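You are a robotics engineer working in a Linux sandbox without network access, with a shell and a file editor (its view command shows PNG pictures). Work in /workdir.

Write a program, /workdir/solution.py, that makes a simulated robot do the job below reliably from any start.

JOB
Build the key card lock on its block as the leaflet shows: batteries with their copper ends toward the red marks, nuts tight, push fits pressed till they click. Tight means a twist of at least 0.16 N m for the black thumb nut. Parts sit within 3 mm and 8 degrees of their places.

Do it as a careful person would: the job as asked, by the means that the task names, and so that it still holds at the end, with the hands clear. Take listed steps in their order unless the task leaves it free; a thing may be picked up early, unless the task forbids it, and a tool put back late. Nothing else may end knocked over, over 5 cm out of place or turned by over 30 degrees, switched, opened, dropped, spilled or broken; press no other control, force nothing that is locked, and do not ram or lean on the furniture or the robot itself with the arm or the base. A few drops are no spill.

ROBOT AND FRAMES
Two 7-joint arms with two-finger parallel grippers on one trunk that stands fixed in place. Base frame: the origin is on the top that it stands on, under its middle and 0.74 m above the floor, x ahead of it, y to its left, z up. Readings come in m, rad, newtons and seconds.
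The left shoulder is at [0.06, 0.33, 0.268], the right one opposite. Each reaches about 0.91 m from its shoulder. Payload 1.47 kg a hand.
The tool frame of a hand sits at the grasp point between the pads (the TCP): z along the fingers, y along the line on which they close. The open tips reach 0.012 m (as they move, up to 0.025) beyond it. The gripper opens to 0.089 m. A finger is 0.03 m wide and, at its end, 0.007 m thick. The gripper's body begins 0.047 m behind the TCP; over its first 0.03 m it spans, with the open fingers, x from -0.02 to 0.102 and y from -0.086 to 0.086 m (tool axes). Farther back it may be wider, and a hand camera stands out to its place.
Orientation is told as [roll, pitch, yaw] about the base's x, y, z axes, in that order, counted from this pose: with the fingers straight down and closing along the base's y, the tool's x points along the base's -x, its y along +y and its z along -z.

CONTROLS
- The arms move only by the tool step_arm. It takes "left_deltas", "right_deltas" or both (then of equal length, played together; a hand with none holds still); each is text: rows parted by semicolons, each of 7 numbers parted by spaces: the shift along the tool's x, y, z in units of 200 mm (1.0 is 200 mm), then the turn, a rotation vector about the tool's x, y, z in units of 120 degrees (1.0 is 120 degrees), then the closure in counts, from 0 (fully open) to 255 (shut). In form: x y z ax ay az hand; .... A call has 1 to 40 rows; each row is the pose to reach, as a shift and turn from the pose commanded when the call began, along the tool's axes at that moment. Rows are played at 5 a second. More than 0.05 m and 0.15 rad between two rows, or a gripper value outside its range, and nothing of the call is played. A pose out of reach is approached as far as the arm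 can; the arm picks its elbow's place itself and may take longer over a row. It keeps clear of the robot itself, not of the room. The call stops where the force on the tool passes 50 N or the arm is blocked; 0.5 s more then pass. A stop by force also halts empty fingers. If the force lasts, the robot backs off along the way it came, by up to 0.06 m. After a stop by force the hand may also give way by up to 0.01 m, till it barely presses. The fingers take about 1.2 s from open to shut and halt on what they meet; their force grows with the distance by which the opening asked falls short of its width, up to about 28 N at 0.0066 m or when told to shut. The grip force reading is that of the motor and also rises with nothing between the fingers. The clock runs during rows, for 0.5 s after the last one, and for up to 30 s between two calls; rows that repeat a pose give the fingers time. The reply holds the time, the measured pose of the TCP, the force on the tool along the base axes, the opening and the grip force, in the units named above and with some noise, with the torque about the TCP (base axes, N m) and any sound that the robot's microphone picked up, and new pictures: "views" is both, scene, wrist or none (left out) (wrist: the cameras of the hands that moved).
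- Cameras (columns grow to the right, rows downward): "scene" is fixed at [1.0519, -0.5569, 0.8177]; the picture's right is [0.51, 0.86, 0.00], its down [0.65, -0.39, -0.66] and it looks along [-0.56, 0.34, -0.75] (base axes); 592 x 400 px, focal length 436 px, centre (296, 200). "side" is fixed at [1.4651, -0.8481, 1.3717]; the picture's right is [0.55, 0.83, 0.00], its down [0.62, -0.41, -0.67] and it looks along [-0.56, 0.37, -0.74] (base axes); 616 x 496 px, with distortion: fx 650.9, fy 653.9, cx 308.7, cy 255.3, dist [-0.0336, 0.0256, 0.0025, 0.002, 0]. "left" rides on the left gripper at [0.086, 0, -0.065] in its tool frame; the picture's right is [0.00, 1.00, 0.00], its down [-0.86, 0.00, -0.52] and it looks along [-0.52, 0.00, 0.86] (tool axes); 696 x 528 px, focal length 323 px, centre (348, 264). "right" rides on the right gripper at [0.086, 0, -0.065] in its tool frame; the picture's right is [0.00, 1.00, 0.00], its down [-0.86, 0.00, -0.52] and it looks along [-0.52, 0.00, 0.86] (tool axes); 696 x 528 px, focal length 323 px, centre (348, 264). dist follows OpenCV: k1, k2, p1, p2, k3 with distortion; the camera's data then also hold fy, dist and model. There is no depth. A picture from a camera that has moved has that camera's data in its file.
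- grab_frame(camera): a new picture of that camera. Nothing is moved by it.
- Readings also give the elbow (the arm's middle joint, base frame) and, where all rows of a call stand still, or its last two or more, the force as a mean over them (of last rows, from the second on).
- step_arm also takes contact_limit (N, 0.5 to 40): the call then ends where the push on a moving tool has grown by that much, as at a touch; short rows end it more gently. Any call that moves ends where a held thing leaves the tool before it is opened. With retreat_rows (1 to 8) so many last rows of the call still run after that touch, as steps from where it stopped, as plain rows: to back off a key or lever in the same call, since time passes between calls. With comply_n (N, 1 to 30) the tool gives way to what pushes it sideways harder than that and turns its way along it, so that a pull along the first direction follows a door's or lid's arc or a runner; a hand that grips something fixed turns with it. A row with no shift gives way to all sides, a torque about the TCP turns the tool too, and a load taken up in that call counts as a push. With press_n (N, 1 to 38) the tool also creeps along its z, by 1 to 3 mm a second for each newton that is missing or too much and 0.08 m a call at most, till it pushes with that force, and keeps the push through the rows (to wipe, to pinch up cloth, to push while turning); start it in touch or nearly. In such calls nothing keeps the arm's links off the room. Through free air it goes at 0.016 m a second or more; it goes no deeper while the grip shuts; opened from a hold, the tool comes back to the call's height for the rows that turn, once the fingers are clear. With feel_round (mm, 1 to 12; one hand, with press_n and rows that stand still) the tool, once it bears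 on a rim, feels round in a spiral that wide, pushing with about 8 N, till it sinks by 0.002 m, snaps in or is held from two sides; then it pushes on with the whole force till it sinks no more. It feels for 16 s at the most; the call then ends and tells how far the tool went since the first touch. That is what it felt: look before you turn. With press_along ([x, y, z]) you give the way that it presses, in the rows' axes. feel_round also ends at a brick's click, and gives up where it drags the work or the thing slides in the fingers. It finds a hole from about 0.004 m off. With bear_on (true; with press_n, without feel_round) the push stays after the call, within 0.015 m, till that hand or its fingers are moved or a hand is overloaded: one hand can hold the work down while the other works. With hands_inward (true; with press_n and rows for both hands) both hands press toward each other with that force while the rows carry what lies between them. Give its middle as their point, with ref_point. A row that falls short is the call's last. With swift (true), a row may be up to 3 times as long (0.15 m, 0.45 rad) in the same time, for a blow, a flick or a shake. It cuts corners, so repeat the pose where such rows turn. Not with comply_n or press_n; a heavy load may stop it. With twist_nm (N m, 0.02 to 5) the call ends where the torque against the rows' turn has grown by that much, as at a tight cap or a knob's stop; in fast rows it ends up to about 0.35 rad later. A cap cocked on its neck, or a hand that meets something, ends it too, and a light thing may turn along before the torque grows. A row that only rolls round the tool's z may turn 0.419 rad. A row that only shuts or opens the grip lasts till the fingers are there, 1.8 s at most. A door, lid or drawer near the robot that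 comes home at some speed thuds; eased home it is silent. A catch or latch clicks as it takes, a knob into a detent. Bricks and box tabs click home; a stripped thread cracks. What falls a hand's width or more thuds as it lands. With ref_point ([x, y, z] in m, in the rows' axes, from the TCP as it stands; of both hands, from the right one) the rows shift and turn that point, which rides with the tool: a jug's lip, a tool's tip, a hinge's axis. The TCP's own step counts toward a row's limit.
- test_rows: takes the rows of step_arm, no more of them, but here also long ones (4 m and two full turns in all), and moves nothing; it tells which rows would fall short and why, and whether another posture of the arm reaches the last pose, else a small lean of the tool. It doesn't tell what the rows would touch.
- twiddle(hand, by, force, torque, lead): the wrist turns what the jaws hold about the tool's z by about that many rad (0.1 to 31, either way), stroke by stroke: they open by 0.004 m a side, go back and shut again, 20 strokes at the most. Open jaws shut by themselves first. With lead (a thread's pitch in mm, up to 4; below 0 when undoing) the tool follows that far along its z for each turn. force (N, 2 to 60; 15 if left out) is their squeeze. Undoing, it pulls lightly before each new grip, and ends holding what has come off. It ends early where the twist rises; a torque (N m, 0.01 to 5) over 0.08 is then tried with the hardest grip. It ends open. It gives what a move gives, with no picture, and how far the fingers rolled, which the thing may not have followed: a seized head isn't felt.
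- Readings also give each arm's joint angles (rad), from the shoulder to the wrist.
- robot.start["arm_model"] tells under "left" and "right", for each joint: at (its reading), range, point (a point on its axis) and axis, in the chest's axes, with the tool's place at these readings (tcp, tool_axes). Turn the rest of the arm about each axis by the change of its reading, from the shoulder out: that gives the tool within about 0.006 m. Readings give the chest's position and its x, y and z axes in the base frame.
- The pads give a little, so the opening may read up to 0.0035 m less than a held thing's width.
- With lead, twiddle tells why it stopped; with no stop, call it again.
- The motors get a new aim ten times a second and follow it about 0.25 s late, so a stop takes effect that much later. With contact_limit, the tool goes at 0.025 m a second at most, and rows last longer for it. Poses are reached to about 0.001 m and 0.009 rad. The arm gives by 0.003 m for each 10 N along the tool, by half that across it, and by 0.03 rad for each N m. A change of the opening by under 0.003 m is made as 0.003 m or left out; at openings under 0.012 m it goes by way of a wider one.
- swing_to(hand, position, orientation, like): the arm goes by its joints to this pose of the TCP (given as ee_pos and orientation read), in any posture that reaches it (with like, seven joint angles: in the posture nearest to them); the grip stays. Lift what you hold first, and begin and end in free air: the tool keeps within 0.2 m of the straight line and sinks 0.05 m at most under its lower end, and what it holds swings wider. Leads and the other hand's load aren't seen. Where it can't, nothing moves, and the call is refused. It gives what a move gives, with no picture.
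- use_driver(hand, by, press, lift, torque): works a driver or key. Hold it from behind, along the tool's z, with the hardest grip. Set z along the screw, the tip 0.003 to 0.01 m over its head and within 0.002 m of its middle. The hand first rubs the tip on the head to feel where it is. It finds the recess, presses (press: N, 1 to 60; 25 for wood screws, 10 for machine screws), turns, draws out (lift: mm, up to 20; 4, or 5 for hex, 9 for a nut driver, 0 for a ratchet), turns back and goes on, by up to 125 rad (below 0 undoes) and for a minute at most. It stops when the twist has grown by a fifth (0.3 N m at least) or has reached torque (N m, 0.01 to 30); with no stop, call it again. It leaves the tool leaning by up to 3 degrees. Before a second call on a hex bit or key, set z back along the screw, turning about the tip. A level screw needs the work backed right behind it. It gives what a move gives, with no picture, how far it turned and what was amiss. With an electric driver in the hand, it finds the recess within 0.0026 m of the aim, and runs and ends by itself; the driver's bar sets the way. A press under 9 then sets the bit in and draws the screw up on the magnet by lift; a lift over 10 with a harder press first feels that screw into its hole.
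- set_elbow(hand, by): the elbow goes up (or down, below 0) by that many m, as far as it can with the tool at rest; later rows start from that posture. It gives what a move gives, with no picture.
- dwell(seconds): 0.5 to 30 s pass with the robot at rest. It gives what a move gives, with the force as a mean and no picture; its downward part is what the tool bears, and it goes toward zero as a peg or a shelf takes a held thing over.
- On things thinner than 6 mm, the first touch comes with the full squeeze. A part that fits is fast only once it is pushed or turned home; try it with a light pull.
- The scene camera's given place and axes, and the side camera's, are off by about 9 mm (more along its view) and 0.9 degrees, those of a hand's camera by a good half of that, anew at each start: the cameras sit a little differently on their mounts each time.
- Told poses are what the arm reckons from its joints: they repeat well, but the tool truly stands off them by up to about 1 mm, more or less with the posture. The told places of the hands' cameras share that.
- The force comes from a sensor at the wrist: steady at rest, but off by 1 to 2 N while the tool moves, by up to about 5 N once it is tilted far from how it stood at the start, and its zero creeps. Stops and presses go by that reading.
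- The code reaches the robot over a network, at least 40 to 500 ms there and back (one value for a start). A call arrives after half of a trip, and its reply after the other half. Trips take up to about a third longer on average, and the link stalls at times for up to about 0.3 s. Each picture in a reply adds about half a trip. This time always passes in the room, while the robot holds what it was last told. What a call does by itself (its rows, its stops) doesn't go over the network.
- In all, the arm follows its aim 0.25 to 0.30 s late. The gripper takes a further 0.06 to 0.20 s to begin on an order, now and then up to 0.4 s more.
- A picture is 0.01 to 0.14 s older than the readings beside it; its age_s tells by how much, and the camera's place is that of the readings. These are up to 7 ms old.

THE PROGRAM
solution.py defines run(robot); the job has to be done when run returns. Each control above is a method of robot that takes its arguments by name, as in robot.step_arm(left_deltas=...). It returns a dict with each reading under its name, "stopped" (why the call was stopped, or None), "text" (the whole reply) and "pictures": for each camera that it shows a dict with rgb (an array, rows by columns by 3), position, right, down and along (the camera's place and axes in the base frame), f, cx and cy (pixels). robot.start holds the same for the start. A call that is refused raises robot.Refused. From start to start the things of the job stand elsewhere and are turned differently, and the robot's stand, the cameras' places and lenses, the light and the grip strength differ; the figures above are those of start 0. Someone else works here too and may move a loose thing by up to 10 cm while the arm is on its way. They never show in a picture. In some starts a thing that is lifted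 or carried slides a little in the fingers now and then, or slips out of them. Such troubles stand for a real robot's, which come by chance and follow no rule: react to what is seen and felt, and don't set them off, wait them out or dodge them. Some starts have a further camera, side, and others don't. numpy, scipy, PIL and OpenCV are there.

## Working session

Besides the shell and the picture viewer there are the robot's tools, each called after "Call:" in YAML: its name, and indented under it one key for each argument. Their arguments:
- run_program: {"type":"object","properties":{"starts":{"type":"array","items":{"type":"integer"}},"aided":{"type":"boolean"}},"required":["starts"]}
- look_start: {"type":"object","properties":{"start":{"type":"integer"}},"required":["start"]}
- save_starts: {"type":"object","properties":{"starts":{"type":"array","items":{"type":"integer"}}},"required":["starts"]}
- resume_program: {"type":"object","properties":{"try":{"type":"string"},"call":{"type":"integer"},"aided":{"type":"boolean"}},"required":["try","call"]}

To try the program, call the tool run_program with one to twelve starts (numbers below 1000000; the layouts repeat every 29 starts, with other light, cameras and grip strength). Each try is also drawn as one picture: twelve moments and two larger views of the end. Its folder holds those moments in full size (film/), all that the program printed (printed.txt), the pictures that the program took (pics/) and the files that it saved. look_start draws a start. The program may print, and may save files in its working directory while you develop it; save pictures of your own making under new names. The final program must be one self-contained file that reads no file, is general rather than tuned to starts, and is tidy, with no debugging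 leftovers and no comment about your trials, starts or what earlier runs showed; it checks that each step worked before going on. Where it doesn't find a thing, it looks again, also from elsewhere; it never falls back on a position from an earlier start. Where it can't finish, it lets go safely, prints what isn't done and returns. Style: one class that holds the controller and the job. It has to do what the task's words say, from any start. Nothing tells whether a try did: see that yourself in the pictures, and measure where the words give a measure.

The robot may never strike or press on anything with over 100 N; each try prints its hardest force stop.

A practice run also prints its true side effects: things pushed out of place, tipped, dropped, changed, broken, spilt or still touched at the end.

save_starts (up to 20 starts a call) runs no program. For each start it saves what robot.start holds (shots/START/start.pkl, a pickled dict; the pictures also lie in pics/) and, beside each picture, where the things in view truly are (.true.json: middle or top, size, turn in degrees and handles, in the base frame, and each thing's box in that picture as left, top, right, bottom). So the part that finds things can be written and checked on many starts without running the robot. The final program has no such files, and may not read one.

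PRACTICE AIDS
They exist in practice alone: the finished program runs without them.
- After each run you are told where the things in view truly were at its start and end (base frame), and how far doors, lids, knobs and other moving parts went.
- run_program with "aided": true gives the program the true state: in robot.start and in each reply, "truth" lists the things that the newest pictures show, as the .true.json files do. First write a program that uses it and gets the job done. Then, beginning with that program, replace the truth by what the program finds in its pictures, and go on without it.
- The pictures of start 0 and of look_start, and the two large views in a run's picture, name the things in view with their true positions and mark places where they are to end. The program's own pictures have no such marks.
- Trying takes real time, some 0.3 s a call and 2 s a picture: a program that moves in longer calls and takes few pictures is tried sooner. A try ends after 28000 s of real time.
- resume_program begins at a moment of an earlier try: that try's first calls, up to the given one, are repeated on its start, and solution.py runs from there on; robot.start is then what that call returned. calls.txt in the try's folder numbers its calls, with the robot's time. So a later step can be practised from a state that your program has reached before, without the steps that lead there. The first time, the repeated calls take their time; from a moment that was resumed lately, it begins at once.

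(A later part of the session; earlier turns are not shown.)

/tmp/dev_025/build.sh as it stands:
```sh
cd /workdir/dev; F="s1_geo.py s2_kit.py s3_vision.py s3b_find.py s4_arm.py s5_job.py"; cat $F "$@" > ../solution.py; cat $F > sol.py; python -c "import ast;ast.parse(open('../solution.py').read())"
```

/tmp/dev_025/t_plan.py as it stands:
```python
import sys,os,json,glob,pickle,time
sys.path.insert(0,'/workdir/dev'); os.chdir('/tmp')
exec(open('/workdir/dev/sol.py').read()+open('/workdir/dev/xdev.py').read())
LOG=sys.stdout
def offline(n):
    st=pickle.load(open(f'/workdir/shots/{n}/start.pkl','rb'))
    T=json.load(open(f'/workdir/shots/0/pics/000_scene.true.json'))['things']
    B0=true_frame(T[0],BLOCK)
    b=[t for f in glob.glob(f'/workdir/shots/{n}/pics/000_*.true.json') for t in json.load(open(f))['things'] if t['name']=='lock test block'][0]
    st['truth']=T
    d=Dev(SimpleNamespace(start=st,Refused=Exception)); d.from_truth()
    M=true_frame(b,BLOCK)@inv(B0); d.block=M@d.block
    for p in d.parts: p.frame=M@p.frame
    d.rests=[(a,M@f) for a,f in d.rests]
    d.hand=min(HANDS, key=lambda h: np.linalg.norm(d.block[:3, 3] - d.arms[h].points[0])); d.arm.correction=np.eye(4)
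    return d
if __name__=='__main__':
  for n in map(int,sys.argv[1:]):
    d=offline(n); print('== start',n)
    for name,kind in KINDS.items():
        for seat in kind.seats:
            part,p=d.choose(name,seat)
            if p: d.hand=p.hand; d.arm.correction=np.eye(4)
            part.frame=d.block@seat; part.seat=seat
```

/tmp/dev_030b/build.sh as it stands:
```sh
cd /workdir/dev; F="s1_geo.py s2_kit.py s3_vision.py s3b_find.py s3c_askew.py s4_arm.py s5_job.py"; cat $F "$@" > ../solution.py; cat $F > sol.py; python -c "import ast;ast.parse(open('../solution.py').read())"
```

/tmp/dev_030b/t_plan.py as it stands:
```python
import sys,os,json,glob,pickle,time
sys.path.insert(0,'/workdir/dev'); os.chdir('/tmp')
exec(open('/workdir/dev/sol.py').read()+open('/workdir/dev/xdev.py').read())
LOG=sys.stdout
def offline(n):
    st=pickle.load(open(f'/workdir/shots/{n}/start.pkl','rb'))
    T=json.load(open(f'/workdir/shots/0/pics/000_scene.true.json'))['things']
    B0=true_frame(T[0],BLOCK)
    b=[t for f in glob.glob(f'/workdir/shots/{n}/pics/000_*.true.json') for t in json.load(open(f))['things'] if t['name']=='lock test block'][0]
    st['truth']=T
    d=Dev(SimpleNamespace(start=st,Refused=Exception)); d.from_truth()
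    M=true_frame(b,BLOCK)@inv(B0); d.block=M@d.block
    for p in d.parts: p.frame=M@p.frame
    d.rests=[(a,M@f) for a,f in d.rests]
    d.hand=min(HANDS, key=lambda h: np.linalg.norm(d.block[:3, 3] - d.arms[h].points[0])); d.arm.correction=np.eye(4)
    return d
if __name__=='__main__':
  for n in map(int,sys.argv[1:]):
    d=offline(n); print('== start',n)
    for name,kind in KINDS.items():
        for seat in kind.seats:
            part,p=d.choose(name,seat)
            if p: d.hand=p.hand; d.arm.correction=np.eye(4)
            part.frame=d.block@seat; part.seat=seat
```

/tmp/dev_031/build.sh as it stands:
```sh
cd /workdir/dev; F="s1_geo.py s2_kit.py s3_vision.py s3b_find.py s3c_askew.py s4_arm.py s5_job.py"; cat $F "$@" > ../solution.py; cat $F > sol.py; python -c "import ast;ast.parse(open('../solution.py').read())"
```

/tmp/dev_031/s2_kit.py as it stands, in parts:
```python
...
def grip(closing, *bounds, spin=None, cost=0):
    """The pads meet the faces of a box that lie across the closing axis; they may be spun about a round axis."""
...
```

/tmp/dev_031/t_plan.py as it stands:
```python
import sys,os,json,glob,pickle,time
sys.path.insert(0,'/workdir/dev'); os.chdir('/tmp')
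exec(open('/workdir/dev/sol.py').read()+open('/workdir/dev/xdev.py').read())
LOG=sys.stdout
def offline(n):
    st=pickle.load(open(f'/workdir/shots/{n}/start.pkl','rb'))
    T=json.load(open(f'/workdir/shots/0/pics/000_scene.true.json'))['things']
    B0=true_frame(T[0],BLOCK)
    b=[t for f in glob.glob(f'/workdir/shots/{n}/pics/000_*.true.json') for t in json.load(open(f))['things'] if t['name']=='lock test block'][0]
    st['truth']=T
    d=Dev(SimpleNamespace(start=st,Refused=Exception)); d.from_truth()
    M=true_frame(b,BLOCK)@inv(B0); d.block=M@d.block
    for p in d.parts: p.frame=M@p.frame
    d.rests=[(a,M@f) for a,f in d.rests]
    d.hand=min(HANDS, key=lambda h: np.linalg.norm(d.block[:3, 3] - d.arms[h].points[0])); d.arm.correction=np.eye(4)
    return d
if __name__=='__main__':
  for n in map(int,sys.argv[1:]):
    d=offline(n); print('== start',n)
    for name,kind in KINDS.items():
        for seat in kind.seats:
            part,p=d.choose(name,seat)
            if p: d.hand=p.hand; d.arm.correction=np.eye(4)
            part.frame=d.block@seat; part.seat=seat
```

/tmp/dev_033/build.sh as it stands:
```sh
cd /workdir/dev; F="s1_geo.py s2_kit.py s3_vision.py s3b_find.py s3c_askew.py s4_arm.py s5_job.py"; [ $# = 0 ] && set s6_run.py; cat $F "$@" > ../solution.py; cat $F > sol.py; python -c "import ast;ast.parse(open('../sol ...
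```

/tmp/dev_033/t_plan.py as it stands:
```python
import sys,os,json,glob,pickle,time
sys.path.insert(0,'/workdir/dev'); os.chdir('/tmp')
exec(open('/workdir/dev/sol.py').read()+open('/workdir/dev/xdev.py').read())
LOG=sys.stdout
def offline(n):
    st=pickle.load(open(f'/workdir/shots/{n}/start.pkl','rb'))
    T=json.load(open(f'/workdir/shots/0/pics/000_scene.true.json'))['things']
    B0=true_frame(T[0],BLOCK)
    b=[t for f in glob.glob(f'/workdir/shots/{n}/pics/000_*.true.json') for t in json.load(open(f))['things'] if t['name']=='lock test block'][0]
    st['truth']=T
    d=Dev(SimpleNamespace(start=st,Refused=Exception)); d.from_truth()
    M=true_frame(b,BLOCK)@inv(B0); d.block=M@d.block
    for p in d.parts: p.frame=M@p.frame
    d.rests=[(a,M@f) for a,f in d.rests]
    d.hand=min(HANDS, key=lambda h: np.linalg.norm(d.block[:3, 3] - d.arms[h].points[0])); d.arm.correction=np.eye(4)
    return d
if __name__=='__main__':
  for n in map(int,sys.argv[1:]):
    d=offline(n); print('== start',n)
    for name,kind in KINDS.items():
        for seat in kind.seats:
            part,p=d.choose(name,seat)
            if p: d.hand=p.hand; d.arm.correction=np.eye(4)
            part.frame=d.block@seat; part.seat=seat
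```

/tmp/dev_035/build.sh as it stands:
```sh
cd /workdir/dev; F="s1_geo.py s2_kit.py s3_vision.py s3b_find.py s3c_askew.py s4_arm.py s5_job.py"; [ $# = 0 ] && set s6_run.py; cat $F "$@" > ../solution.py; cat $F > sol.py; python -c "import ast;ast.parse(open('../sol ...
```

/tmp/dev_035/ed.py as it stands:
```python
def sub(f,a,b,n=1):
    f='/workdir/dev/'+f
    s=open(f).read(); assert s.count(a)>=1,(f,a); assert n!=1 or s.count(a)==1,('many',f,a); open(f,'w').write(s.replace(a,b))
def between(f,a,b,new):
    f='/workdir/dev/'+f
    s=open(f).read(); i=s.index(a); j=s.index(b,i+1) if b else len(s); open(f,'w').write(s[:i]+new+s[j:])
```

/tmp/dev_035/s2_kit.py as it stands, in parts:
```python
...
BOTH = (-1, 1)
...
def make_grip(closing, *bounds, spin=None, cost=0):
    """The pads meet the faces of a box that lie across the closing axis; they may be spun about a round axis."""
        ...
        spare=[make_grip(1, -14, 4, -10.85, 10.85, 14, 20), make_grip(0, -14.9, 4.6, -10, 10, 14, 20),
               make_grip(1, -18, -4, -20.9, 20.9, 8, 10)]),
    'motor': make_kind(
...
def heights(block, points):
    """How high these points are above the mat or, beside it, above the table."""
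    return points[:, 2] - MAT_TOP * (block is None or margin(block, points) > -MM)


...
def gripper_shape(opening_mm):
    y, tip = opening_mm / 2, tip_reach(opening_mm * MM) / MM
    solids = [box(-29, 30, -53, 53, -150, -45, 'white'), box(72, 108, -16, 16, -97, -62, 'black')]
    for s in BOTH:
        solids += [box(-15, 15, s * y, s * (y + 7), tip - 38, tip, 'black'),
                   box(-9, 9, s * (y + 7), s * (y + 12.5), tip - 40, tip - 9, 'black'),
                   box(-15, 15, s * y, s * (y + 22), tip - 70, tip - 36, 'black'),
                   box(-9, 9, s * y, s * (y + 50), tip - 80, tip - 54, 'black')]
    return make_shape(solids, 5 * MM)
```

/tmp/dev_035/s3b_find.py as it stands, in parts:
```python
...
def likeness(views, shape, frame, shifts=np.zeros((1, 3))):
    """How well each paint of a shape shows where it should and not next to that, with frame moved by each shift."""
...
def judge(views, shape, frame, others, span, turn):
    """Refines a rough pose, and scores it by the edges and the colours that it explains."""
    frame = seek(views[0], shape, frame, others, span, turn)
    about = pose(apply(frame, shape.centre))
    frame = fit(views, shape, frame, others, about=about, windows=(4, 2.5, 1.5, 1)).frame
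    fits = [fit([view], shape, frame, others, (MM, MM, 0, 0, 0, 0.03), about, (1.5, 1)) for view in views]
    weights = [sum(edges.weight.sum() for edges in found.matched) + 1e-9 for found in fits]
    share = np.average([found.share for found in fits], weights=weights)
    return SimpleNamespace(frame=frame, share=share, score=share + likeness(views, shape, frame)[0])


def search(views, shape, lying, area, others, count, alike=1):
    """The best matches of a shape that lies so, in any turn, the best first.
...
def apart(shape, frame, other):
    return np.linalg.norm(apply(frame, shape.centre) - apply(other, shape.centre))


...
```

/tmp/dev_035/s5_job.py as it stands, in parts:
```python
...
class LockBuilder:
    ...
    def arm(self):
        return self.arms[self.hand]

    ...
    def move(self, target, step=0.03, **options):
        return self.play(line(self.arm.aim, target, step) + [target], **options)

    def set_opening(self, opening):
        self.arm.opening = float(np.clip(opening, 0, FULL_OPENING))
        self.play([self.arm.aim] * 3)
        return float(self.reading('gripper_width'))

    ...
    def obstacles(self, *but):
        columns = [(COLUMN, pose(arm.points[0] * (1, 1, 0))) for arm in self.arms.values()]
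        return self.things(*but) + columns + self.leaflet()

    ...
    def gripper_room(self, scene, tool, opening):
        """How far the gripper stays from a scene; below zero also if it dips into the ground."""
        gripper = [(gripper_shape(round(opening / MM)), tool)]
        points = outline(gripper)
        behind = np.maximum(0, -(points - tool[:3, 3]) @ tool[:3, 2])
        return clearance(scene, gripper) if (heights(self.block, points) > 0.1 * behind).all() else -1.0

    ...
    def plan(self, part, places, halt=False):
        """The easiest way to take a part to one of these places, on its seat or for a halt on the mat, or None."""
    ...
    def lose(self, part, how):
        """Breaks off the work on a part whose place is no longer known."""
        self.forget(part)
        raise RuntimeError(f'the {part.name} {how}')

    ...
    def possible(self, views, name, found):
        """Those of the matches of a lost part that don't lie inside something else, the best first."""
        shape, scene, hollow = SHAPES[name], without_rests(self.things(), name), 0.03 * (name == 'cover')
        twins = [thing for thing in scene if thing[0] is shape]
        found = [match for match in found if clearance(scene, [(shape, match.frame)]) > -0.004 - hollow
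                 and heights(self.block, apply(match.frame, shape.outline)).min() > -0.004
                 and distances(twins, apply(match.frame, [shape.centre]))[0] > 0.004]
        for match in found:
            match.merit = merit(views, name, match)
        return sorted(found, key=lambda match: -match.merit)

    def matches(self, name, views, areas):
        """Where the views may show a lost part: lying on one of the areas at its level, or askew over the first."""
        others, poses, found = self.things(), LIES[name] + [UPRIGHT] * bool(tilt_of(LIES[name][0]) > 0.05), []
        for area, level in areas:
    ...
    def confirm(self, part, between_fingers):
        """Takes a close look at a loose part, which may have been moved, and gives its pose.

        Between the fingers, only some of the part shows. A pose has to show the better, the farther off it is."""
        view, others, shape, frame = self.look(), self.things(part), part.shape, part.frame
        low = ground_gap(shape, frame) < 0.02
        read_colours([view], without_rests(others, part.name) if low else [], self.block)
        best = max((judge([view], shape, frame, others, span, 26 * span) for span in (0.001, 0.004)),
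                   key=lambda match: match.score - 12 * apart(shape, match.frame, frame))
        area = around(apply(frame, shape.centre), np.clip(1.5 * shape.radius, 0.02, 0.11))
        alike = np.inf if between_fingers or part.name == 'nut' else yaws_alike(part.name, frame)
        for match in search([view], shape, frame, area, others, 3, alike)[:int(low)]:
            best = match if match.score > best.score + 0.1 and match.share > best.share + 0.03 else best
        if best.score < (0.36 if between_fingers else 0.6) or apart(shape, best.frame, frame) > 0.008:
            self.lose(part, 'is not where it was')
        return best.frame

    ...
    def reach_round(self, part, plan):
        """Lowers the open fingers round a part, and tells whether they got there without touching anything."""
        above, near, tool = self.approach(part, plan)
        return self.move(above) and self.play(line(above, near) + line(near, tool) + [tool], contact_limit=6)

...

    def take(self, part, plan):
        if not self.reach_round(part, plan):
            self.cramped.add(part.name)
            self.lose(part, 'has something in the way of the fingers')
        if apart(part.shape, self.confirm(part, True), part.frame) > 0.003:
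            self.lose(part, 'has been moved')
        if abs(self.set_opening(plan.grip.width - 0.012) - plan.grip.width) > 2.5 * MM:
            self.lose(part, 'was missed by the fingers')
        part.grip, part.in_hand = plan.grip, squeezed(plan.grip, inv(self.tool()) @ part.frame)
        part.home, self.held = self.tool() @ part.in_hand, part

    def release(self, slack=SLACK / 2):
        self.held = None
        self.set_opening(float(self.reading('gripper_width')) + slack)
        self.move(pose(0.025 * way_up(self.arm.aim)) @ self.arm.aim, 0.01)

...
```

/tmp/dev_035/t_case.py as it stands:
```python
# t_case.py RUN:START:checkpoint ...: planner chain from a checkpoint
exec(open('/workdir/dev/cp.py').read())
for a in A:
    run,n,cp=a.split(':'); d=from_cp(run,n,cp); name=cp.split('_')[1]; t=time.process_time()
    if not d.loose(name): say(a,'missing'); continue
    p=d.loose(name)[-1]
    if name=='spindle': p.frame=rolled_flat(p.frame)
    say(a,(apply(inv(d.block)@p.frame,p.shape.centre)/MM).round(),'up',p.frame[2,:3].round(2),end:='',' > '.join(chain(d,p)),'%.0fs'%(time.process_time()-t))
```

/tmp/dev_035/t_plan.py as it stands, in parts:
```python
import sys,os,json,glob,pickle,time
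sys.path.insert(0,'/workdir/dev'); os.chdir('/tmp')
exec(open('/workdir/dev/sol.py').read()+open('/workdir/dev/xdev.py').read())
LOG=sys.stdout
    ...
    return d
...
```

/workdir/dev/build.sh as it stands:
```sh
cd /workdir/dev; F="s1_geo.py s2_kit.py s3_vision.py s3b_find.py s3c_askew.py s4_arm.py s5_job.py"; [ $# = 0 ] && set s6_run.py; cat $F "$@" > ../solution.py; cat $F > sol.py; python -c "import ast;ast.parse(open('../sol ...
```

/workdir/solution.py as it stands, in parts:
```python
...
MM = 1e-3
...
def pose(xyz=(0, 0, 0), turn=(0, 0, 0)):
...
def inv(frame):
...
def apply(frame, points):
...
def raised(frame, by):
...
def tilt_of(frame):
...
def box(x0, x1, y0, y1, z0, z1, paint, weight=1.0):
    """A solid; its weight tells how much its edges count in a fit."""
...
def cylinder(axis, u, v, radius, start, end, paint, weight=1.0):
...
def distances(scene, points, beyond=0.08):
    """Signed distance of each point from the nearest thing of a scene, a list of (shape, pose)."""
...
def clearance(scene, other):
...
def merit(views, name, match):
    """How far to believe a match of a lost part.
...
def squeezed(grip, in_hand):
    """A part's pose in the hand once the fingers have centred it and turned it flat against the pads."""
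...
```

```bash
cd /workdir; cat > /tmp/e1.py <<'EOF'
exec(open('/workdir/dev/ed.py').read())
sub('s2_kit.py',"""    solids = [box(-29, 30, -53, 53, -150, -45, 'white'), box(72, 108, -16, 16, -97, -62, 'black')]
""","""    solids = [box(-29, 30, -53, 53, -150, -45, 'white'), box(72, 108, -16, 16, -97, -62, 'black'),
              box(-58, -29, -18, 18, -118, -76, 'black'), cylinder(2, 0, 0, 39, -220, -150, 'white')]
""")
sub('s3b_find.py',"""    return SimpleNamespace(frame=frame, share=share, score=share + likeness(views, shape, frame)[0])
""","""    return SimpleNamespace(frame=frame, share=share, score=share + likeness(views, shape, frame)[0], seen=sum(weights))
""")
sub('s5_job.py',"""        for match in search([view], shape, frame, area, others, 3, alike)[:int(low)]:
            best = match if match.score > best.score + 0.1 and match.share > best.share + 0.03 else best
""","""        for match in search([view], shape, frame, area, others, 3, alike)[:int(low)]:
            if match.score > best.score + 0.1 and match.share > best.share + 0.03 and match.seen > 0.5 * best.seen:
                best = match
""")
sub('s5_job.py',"""        \"\"\"Those of the matches of a lost part that don't lie inside something else, the best first.\"\"\"
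""","""        \"\"\"Those of the matches of a lost part that don't lie inside something else or float, the best first.\"\"\"
""")
between('s5_job.py',"""        found = [match for match in found if clearance(scene, [(shape, match.frame)])""","""        return sorted(found, key=lambda match: -match.merit)""","""        for match in found:
            beside = clearance(scene, [(shape, match.frame)])
            above = heights(self.block, apply(match.frame, shape.outline)).min()
            if min(beside + hollow, above) > -0.004 and distances(twins, apply(match.frame, [shape.centre]))[0] > 0.004:
                match.merit = merit(views, name, match) - 15 * np.clip(min(beside, above) - 0.008, 0, 0.04)
                kept.append(match)
""")
sub('s5_job.py',"""        return sorted(found, key=lambda match: -match.merit)""","""        return sorted(kept, key=lambda match: -match.merit)""")
sub('s5_job.py',"""        twins = [thing for thing in scene if thing[0] is shape]
""","""        twins, kept = [thing for thing in scene if thing[0] is shape], []
""")
between('s5_job.py',"""    def take(self, part, plan):""","""    def release(self""",'''    def close_on(self, part, grip):
        """Shuts the fingers on a part, and tells whether it is as wide as it should be in this grip.

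        A lying spindle that they catch by its edges is rolled on by one of them, and gripped again."""
        excess = self.set_opening(grip.width - 0.012) - grip.width
        if part.name == 'spindle' and tilt_of(part.frame) > 1 and 1.5 * MM < excess < 5 * MM:
            scene, opening = self.obstacles(part), grip.width + 0.007
            tool = max((self.arm.aim @ pose((0, 0.007 * side, 0)) for side in BOTH),
                       key=lambda aside: self.gripper_room(scene, aside, opening))
            part.frame = tool @ inv(self.arm.aim) @ part.frame
            self.set_opening(opening)
            self.move(tool, 0.002, contact_limit=6)
            excess = self.set_opening(grip.width - 0.012) - grip.width
        return abs(excess) < 2.5 * MM

    def take(self, part, plan):
        if not self.reach_round(part, plan):
            self.move(raised(self.arm.aim, 0.008))
            self.cramped.add(part.name)
            self.lose(part, 'has something in the way of the fingers')
        if apart(part.shape, self.confirm(part, True), part.frame) > 0.003:
            self.lose(part, 'has been moved')
        if not self.close_on(part, plan.grip):
            self.lose(part, 'was missed by the fingers')
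        part.grip, part.in_hand = plan.grip, squeezed(plan.grip, inv(self.tool()) @ part.frame)
        part.home, self.held = self.tool() @ part.in_hand, part

''')
EOF
python3 /tmp/e1.py && sh dev/build.sh && awk 'length>120' solution.py; sed -i 's/print(n,span,m.share,m.score,/print(n,span,m.share,m.score,m.seen,/; s/print(.  s.,m.share,m.score,/print("  s",m.share,m.score,m.seen,/' /tmp/c.py; python3 /tmp/c.py 2>&1 | tail -20; python3 dev/t_case.py 035:226:536_reader 035:226:686_reader 035:228:148_reader 035:228:287_reader
```

```text
227 0.001 0.5980611639936638 0.7686661367081487 332.04507483164264 (-0.17 0.04 -0.00 | -0.00 -0.00 0.08)
227 0.004 0.5980221950365368 0.7688576910891394 332.04502987906386 (-0.17 0.04 -0.00 | -0.00 -0.00 0.08)
  s 0.9641821527555268 1.3502709850586885 51.2394866942229 (-85.66 -128.79 -0.99 | 0.01 0.01 -1.83)
228 0.001 0.3973684648830681 0.621101892237735 502.4777733457131 (-0.05 0.17 -0.00 | 0.00 0.00 -0.08)
228 0.004 0.4272620015482925 0.6249575054926725 483.3577316627589 (3.58 -0.00 0.01 | -0.00 -0.00 0.03)
  s 0.8979476168470101 1.2729581954701006 57.39365214418358 (-76.35 -135.39 -0.15 | 0.00 0.00 -1.98)
035:226:536_reader [-231.   35.    7.] up [0.23 0.   0.97]  D r1 g0 6/8 0s
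035:226:686_reader [-28. -64.  15.] up [ 0.02 -0.65 -0.76]  drag [ -0. -16.] > shunt cover [-4. -7.] x0 > drag [-0. -4.] > NONE 9s
035:228:148_reader [-28. -64.  16.] up [ 0.   -0.64 -0.77]  shunt cover [-20. -35.] x-1 > drag [-21. -12.] > drag [-0. -8.] > NONE 3s
035:228:287_reader [-29. -66.  15.] up [ 0.01 -0.56 -0.83]  drag [  0. -20.] > NONE 2s
```

```bash
cd /workdir; ls shots; time python3 dev/t_plan.py 0 2 | cut -c1-170
```

```text
0
1
10
11
12
13
14
16
17
18
19
2
20
21
22
23
24
25
26
27
28
3
4
5
6
7
8
9
== start 0
PLAN holder right cost 0.82 lean 0/0 x-axis [ 1. -0. -0.] tip [-0.  0.  5.] slack 18 0.2 s at 0 s
PLAN battery right cost 1.48 lean 0/0 x-axis [ 1. -0.  0.] tip [ 0.   -0.    4.25] slack 18 0.6 s at 0 s
PLAN battery right cost 0.50 lean 0/0 x-axis [ 1. -0.  0.] tip [ 0.   -0.    4.25] slack 18 0.4 s at 0 s
PLAN battery right cost 1.22 lean 0/15 x-axis [ 1. -0.  0.] tip [ 0.   -0.    4.25] slack 18 0.8 s at 0 s
PLAN battery right cost 2.92 lean 8/17 x-axis [0.99 0.03 0.13] tip [ 6.27 -0.    5.3 ] slack 18 1.1 s at 0 s
PLAN reader right cost 0.00 lean 0/0 x-axis [ 1. -0. -0.] tip [11.   0.   3.9] slack 18 0.1 s at 0 s
PLAN motor right cost 0.39 lean 0/0 x-axis [ 1. -0. -0.] tip [-0.  0.  6.] slack 18 0.1 s at 0 s
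PLAN follower right cost 2.32 lean 30/30 x-axis [ 0.87 -0.    0.5 ] tip [12.39  0.   12.04] slack 18 0.2 s at 0 s
PLAN spindle right cost 1.01 lean 23/23 x-axis [ 0.92 -0.    0.38] tip [ 3.73  0.   31.99] slack 18 0.4 s at 0 s
PLAN cover right cost 0.00 lean 0/0 x-axis [ 1. -0. -0.] tip [-0.  0. 11.] slack 18 0.1 s at 0 s
PLAN nut right cost 0.27 lean 0/0 x-axis [-0.26 -0.97 -0.  ] tip [0.  0.  3.5] slack 18 0.9 s at 0 s
PLAN nut right cost 0.27 lean 0/0 x-axis [-0.5  -0.87 -0.  ] tip [0.  0.  3.5] slack 18 0.9 s at 0 s
PLAN turn right cost 0.80 lean 7/7 x-axis [ 0.99 -0.    0.13] tip [ 0.72  0.   12.55] slack 18 0.2 s at 0 s
PLAN lever right cost 3.52 lean 45/45 x-axis [-0.  1.  0.] tip [  6.36 -29.    26.64] slack 18 1.0 s at 0 s
== start 2
PLAN holder right cost 1.53 lean 8/8 x-axis [ 0.99  0.   -0.13] tip [-0.52  0.    7.03] slack 18 0.2 s at 0 s
PLAN battery right cost 1.54 lean 0/0 x-axis [1. 0. 0.] tip [ 0.   -0.    4.25] slack 18 0.6 s at 0 s
PLAN battery right cost 0.65 lean 0/0 x-axis [1. 0. 0.] tip [ 0.   -0.    4.25] slack 18 0.5 s at 0 s
PLAN battery right cost 3.36 lean 15/21 x-axis [-0.97  0.07  0.25] tip [-7.15  0.    7.36] slack 18 1.5 s at 0 s
PLAN battery right cost 4.59 lean 15/21 x-axis [0.97 0.07 0.25] tip [7.15 0.   7.36] slack 18 1.1 s at 0 s
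PLAN reader right cost 0.01 lean 0/0 x-axis [ 1.  0. -0.] tip [11.   0.   3.9] slack 18 0.1 s at 0 s
PLAN motor right cost 0.39 lean 0/0 x-axis [ 1.  0. -0.] tip [-0.  0.  6.] slack 18 0.0 s at 0 s
PLAN follower right cost 1.59 lean 23/23 x-axis [0.92 0.   0.38] tip [12.62  0.   10.4 ] slack 18 0.1 s at 0 s
PLAN spindle right cost 0.43 lean 15/15 x-axis [0.97 0.   0.26] tip [ 2.91  0.   30.13] slack 18 0.2 s at 0 s
PLAN cover right cost 0.00 lean 0/0 x-axis [ 1.  0. -0.] tip [-0.  0. 11.] slack 18 0.1 s at 0 s
PLAN nut right cost 0.27 lean 0/0 x-axis [-0.26 -0.97 -0.  ] tip [0.  0.  3.5] slack 18 0.9 s at 0 s
PLAN nut right cost 0.27 lean 0/0 x-axis [-0.5  -0.87 -0.  ] tip [0.  0.  3.5] slack 18 1.2 s at 0 s
PLAN turn right cost 0.23 lean 0/0 x-axis [ 1.  0. -0.] tip [-0.   0.  10.5] slack 18 0.0 s at 0 s
PLAN lever right cost 1.41 lean 30/30 x-axis [0. 1. 0.] tip [  4.5  -29.    25.21] slack 18 0.4 s at 0 s
real	0m14.137s
user	0m14.291s
sys	0m0.048s
```

```bash
cd /workdir; cat > /tmp/e2.py <<'EOF'
exec(open('/workdir/dev/ed.py').read())
sub('s2_kit.py',"""               make_grip(1, -18, -4, -20.9, 20.9, 8, 10)]),""","""               make_grip(1, -18, -4, -20.9, 20.9, 8, 10), make_grip(0, -17.9, 17.9, -10, 10, 8, 10, cost=1)]),""")
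EOF
python3 /tmp/e2.py && sh dev/build.sh; python3 dev/t_case.py 035:226:686_reader 035:226:782_reader 035:228:148_reader 035:228:287_reader 035:228:383_reader
(python3 dev/t_plan.py 1 3 4 5 6 7 8 9 10 11 12 13 14 > /tmp/pa.txt &  python3 dev/t_plan.py 16 17 18 19 20 21 22 23 24 25 26 27 28 > /tmp/pb.txt; wait); cat /tmp/pa.txt /tmp/pb.txt | awk '/^==/{printf "\n%s: ",$3} /^PLAN/{ if ($5>4 || $3=="None" || $2=="lever") printf "%s %s %s %s; ",$2,$3,$5,$7}'
```

```text
035:226:686_reader [-28. -64.  15.] up [ 0.02 -0.65 -0.76]  h r5 g4 5/5 t140 > h r3 g0 23/53 t104 > h r3 g0 22/54 t28 > D r2 g0 6/8 17s
035:226:782_reader [-28. -64.  15.] up [-0.   -0.59 -0.81]  h r5 g4 1/1 t144 > h r3 g0 15/61 t104 > h r3 g0 22/54 t28 > D r2 g0 6/8 17s
035:228:148_reader [-28. -64.  16.] up [ 0.   -0.64 -0.77]  h r5 g4 2/2 t140 > h r3 g0 15/61 t104 > h r3 g0 22/54 t28 > D r2 g0 6/7 13s
035:228:287_reader [-29. -66.  15.] up [ 0.01 -0.56 -0.83]  h r5 g4 3/3 t146 > h r3 g0 15/61 t104 > h r3 g0 22/54 t28 > D r2 g0 6/7 11s
035:228:383_reader [-29. -66.  14.] up [-0.01 -0.54 -0.84]  h r5 g4 5/5 t147 > h r3 g0 15/61 t104 > h r3 g0 22/54 t28 > D r2 g0 6/7 11s

1: battery right 4.14 15/21; lever right 1.24 30/30; 
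3: battery right 4.53 15/21; lever right 2.65 45/45; 
4: battery right 4.26 15/21; lever right 2.91 45/45; 
5: battery right 4.08 22/27; battery right 5.45 23/27; lever right 1.13 31/31; 
6: battery right 4.14 22/27; lever right 1.11 31/31; 
7: battery right 4.06 22/27; battery right 5.29 23/27; lever right 1.13 30/30; 
8: battery right 5.25 23/27; lever right 1.19 30/30; 
9: lever left 0.00 0/0; 
10: battery right 4.09 22/27; battery right 5.48 23/27; lever right 1.13 31/31; 
11: battery right 4.07 22/27; battery right 5.32 23/27; lever right 1.13 30/30; 
12: battery right 4.10 22/27; battery right 5.62 23/27; lever right 1.10 31/31; 
13: battery right 6.10 23/27; lever right 1.14 31/31; 
14: battery right 4.09 22/27; battery right 5.50 23/27; lever right 1.10 31/31; 
16: battery right 4.13 22/27; battery right 5.80 23/27; lever right 1.08 31/31; 
17: battery right 4.09 15/21; lever right 1.36 30/30; 
18: battery right 4.50 15/21; lever right 2.74 45/45; 
19: lever right 3.16 45/45; 
20: lever right 0.00 0/0; 
21: battery right 4.58 15/21; lever right 1.72 30/30; 
22: battery left 4.88 23/27; lever left 1.00 21/21; 
23: lever right 3.02 45/45; 
24: battery right 4.56 15/21; lever right 2.19 31/31; 
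25: battery right 4.13 15/21; lever right 1.04 30/30; 
26: lever right 3.13 45/45; 
27: lever right 3.14 45/45; 
28: battery right 5.01 23/27; lever right 1.10 30/30; 
```

```bash
cd /workdir; sed 's#/workdir/dev/sol.py#/tmp/dev_035/sol.py#' dev/t_plan.py > /tmp/t_plan_old.py
(python3 /tmp/t_plan_old.py 1 3 4 5 6 7 8 9 10 11 12 13 14 > /tmp/pa0.txt &  python3 /tmp/t_plan_old.py 16 17 18 19 20 21 22 23 24 25 26 27 28 > /tmp/pb0.txt; wait); f(){ cat $1 $2 | sed 's/ [0-9.]* s at 0 s//'; }; diff <(f /tmp/pa0.txt /tmp/pb0.txt) <(f /tmp/pa.txt /tmp/pb.txt) | head -40
```

```text
(no output)
```

```bash
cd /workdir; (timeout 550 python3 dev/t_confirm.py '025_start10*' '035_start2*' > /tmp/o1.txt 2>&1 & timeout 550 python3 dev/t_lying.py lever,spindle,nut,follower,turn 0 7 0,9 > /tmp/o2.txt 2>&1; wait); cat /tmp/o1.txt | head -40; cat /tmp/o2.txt
```

```text
025 105 389 False lever off 4.7 moved 1.2 accepted
025 105 392 True lever off 4.2 moved 0.4 accepted
025 106 79 False battery off 30.9 moved -1.0 lost
035 227 660 True follower off 58.2 moved -1.0 lost
035 228 50 False reader off 27.5 moved -1.0 lost
035 231 484 False reader off 257.4 moved -1.0 lost
035 233 128 False nut off 81.8 moved -1.0 lost
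035 234 338 False spindle off 57.2 moved -1.0 lost
035 252 990 False spindle off 1.7 moved -1.0 lost
035 254 200 False holder off 30.7 moved -1.0 lost
{(False, np.True_, np.True_): 212, (True, np.True_, np.True_): 201, (False, np.True_, np.False_): 1, (True, np.True_, np.False_): 1, (False, False, np.False_): 6, (True, False, np.False_): 1, (False, False, np.True_): 1}
('battery', False) 31 med 0.6 max 1.3
('battery', True) 31 med 0.3 max 0.8
('cover', False) 31 med 0.9 max 2.0
('cover', True) 31 med 0.3 max 0.6
('follower', False) 30 med 0.7 max 1.9
('follower', True) 24 med 0.3 max 0.6
('holder', False) 18 med 0.8 max 2.0
('holder', True) 17 med 0.3 max 0.5
('lever', False) 11 med 1.4 max 4.2
('lever', True) 11 med 0.3 max 0.6
('motor', False) 12 med 1.1 max 1.5
('motor', True) 12 med 0.3 max 0.9
('nut', False) 30 med 0.7 max 2.9
('nut', True) 29 med 0.2 max 0.6
('reader', False) 20 med 0.5 max 1.7
('reader', True) 20 med 0.3 max 0.8
('spindle', False) 16 med 1.4 max 2.6
('spindle', True) 16 med 0.7 max 1.7
('turn', False) 14 med 0.9 max 2.3
('turn', True) 11 med 0.4 max 1.3
lever0 [0 r22 NONE 3s] [9 r22 D l0 g0 6/7 0s]
lever1 [0 r8 h r6 g2 38/38 t90 > h r9 g2 30/60 t180 > h r7 g2 30/60 t90 > D r8 g0 39/90 22s] [9 r38 D l6 g0 17/75 1s]
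lever2 [0 r28 h r6 g2 30/30 t90 > D r7 g0 39/90 8s] [9 r53 D l8 g1 15/75 1s]
lever3 [0 r49 NONE 1s] [9 r36 h l8 g2 52/38 t90 > D l8 g1 15/75 4s]
spindle0 [0 r11 D r2 g1 30/30 1s] [9 r24 D l0 g0 0/0 0s]
spindle1 [0 r26 D r6 g1 45/45 1s] [9 r11 D l6 g1 30/60 0s]
nut0 [0 r48 D r0 g0 0/0 1s] [9 r17 D l0 g0 0/0 1s]
nut1 [0 r80 h r3 g0 15/60 t15 > D r0 g0 0/0 4s] [9 r51 h l2 g0 0/45 t45 > D l0 g0 0/0 11s]
nut2 [0 r80 h r9 g1 37/38 t105 > h r2 g0 7/58 t25 > D r0 g0 0/0 14s] [9 r71 h l1 g0 0/0 t180 > h l10 g1 38/38 t105 > h l2 g0 15/40 t35 > D l0 g0 0/0 41s]
follower0 [0 r57 h r7 g1 30/30 t0 > D r1 g0 7/7 4s] [9 r44 D l1 g0 0/0 0s]
follower1 [0 r36 h r6 g0 22/53 t15 > D r1 g0 0/0 3s] [9 r46 h l3 g0 15/40 t35 > D l2 g0 0/0 12s]
follower2 [0 r50 h r8 g1 30/30 t180 > h r9 g1 60/15 t105 > h r4 g0 52/23 t15 > D r1 g0 0/0 18s] [9 r31 h l2 g0 0/0 t180 > h l2 g0 0/0 t180 > h l2 g0 0/0 t180 > h l2 g0 0/0 t180 > h l2 g0 0/0 t180 > h l2 g0 0/0 t180 > h l2 g0 0/0 t180 > h l2 g0 0/0 t180 > LOOP 169s]
turn0 [0 r80 D r1 g0 7/7 0s] [9 r80 D l0 g0 0/0 0s]
turn1 [0 r7 h r9 g1 58/32 t35 > D r1 g0 7/7 1s] [9 r80 h l5 g1 2/2 t125 > h l8 g1 50/30 t45 > D l0 g0 0/0 13s]
```

```bash
cd /workdir; (timeout 400 python3 dev/t_lying.py follower2,motor3 1 7 2,5,12,22 > /tmp/o1.txt 2>&1 & timeout 400 python3 dev/t_lying.py nut2,holder3,reader2 1 7 2,5,12,22 > /tmp/o2.txt 2>&1; wait); cat /tmp/o1.txt /tmp/o2.txt
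```

```text
follower2 [2 r20 h r8 g1 38/37 t180 > h r8 g1 60/15 t105 > h r3 g0 60/15 t15 > D r1 g0 0/0 10s] [5 r31 h r2 g0 8/8 t180 > h r10 g1 60/45 t75 > D r1 g0 0/0 5s] [12 r18 h r2 g0 8/8 t180 > h r10 g1 60/45 t75 > D r1 g0 0/0 5s] [22 r44 h l2 g0 0/0 t180 > h l8 g1 60/15 t105 > h l3 g0 60/15 t15 > D l1 g0 0/0 9s]
motor3 [2 r39 h r8 g1 60/15 t105 > h r4 g0 60/15 t15 > D r0 g0 0/0 2s] [5 r51 h r9 g1 17/60 t105 > h r4 g0 15/60 t15 > D r0 g0 0/0 4s] [12 r44 h r8 g1 17/60 t105 > h r4 g0 15/60 t15 > D r0 g0 0/0 4s] [22 r16 h l8 g1 60/15 t105 > h l5 g0 15/60 t15 > D l0 g0 0/0 4s]
nut2 [2 r39 h r10 g1 15/60 t105 > h r3 g0 15/60 t15 > D r0 g0 0/0 7s] [5 r41 h r4 g0 60/15 t105 > h r2 g0 7/58 t25 > D r0 g0 0/0 12s] [12 r80 h r7 g0 60/15 t105 > h r3 g0 15/60 t15 > D r0 g0 0/0 8s] [22 r37 h l6 g0 60/15 t105 > h l3 g0 15/60 t15 > D l0 g0 0/0 8s]
holder3 [2 r80 h r11 g3 60/45 t75 > D r1 g0 0/0 3s] [5 r39 h r12 g3 60/45 t75 > D r2 g0 7/7 4s] [12 r48 h r12 g3 60/45 t75 > D r2 g0 7/7 4s] [22 r52 h l10 g3 52/53 t75 > D l2 g0 0/0 2s]
reader2 [2 r36 h r4 g0 45/31 t104 > h r5 g0 37/39 t28 > D r2 g0 6/8 25s] [5 r15 h r1 g0 0/0 t180 > h r5 g0 37/38 t104 > h r4 g0 29/37 t38 > D r2 g0 6/8 80s] [12 r13 h r2 g0 23/23 t180 > h r5 g0 37/38 t104 > h r4 g0 29/37 t38 > D r2 g0 6/8 92s] [22 r43 h l3 g0 22/53 t104 > h l2 g0 22/24 t58 > D l2 g0 6/7 53s]
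```

```bash
cd /workdir; sh dev/build.sh; python3 -c "import solution" && cp solution.py /tmp/solution_036.py && cp -r dev /tmp/dev_036; python3 -m pyflakes solution.py 2>&1 | head; tail -5 solution.py; rm -rf __pycache__
```

```text
python3.13: No module named pyflakes
        return part


def run(robot):
    LockBuilder(robot).run()
```

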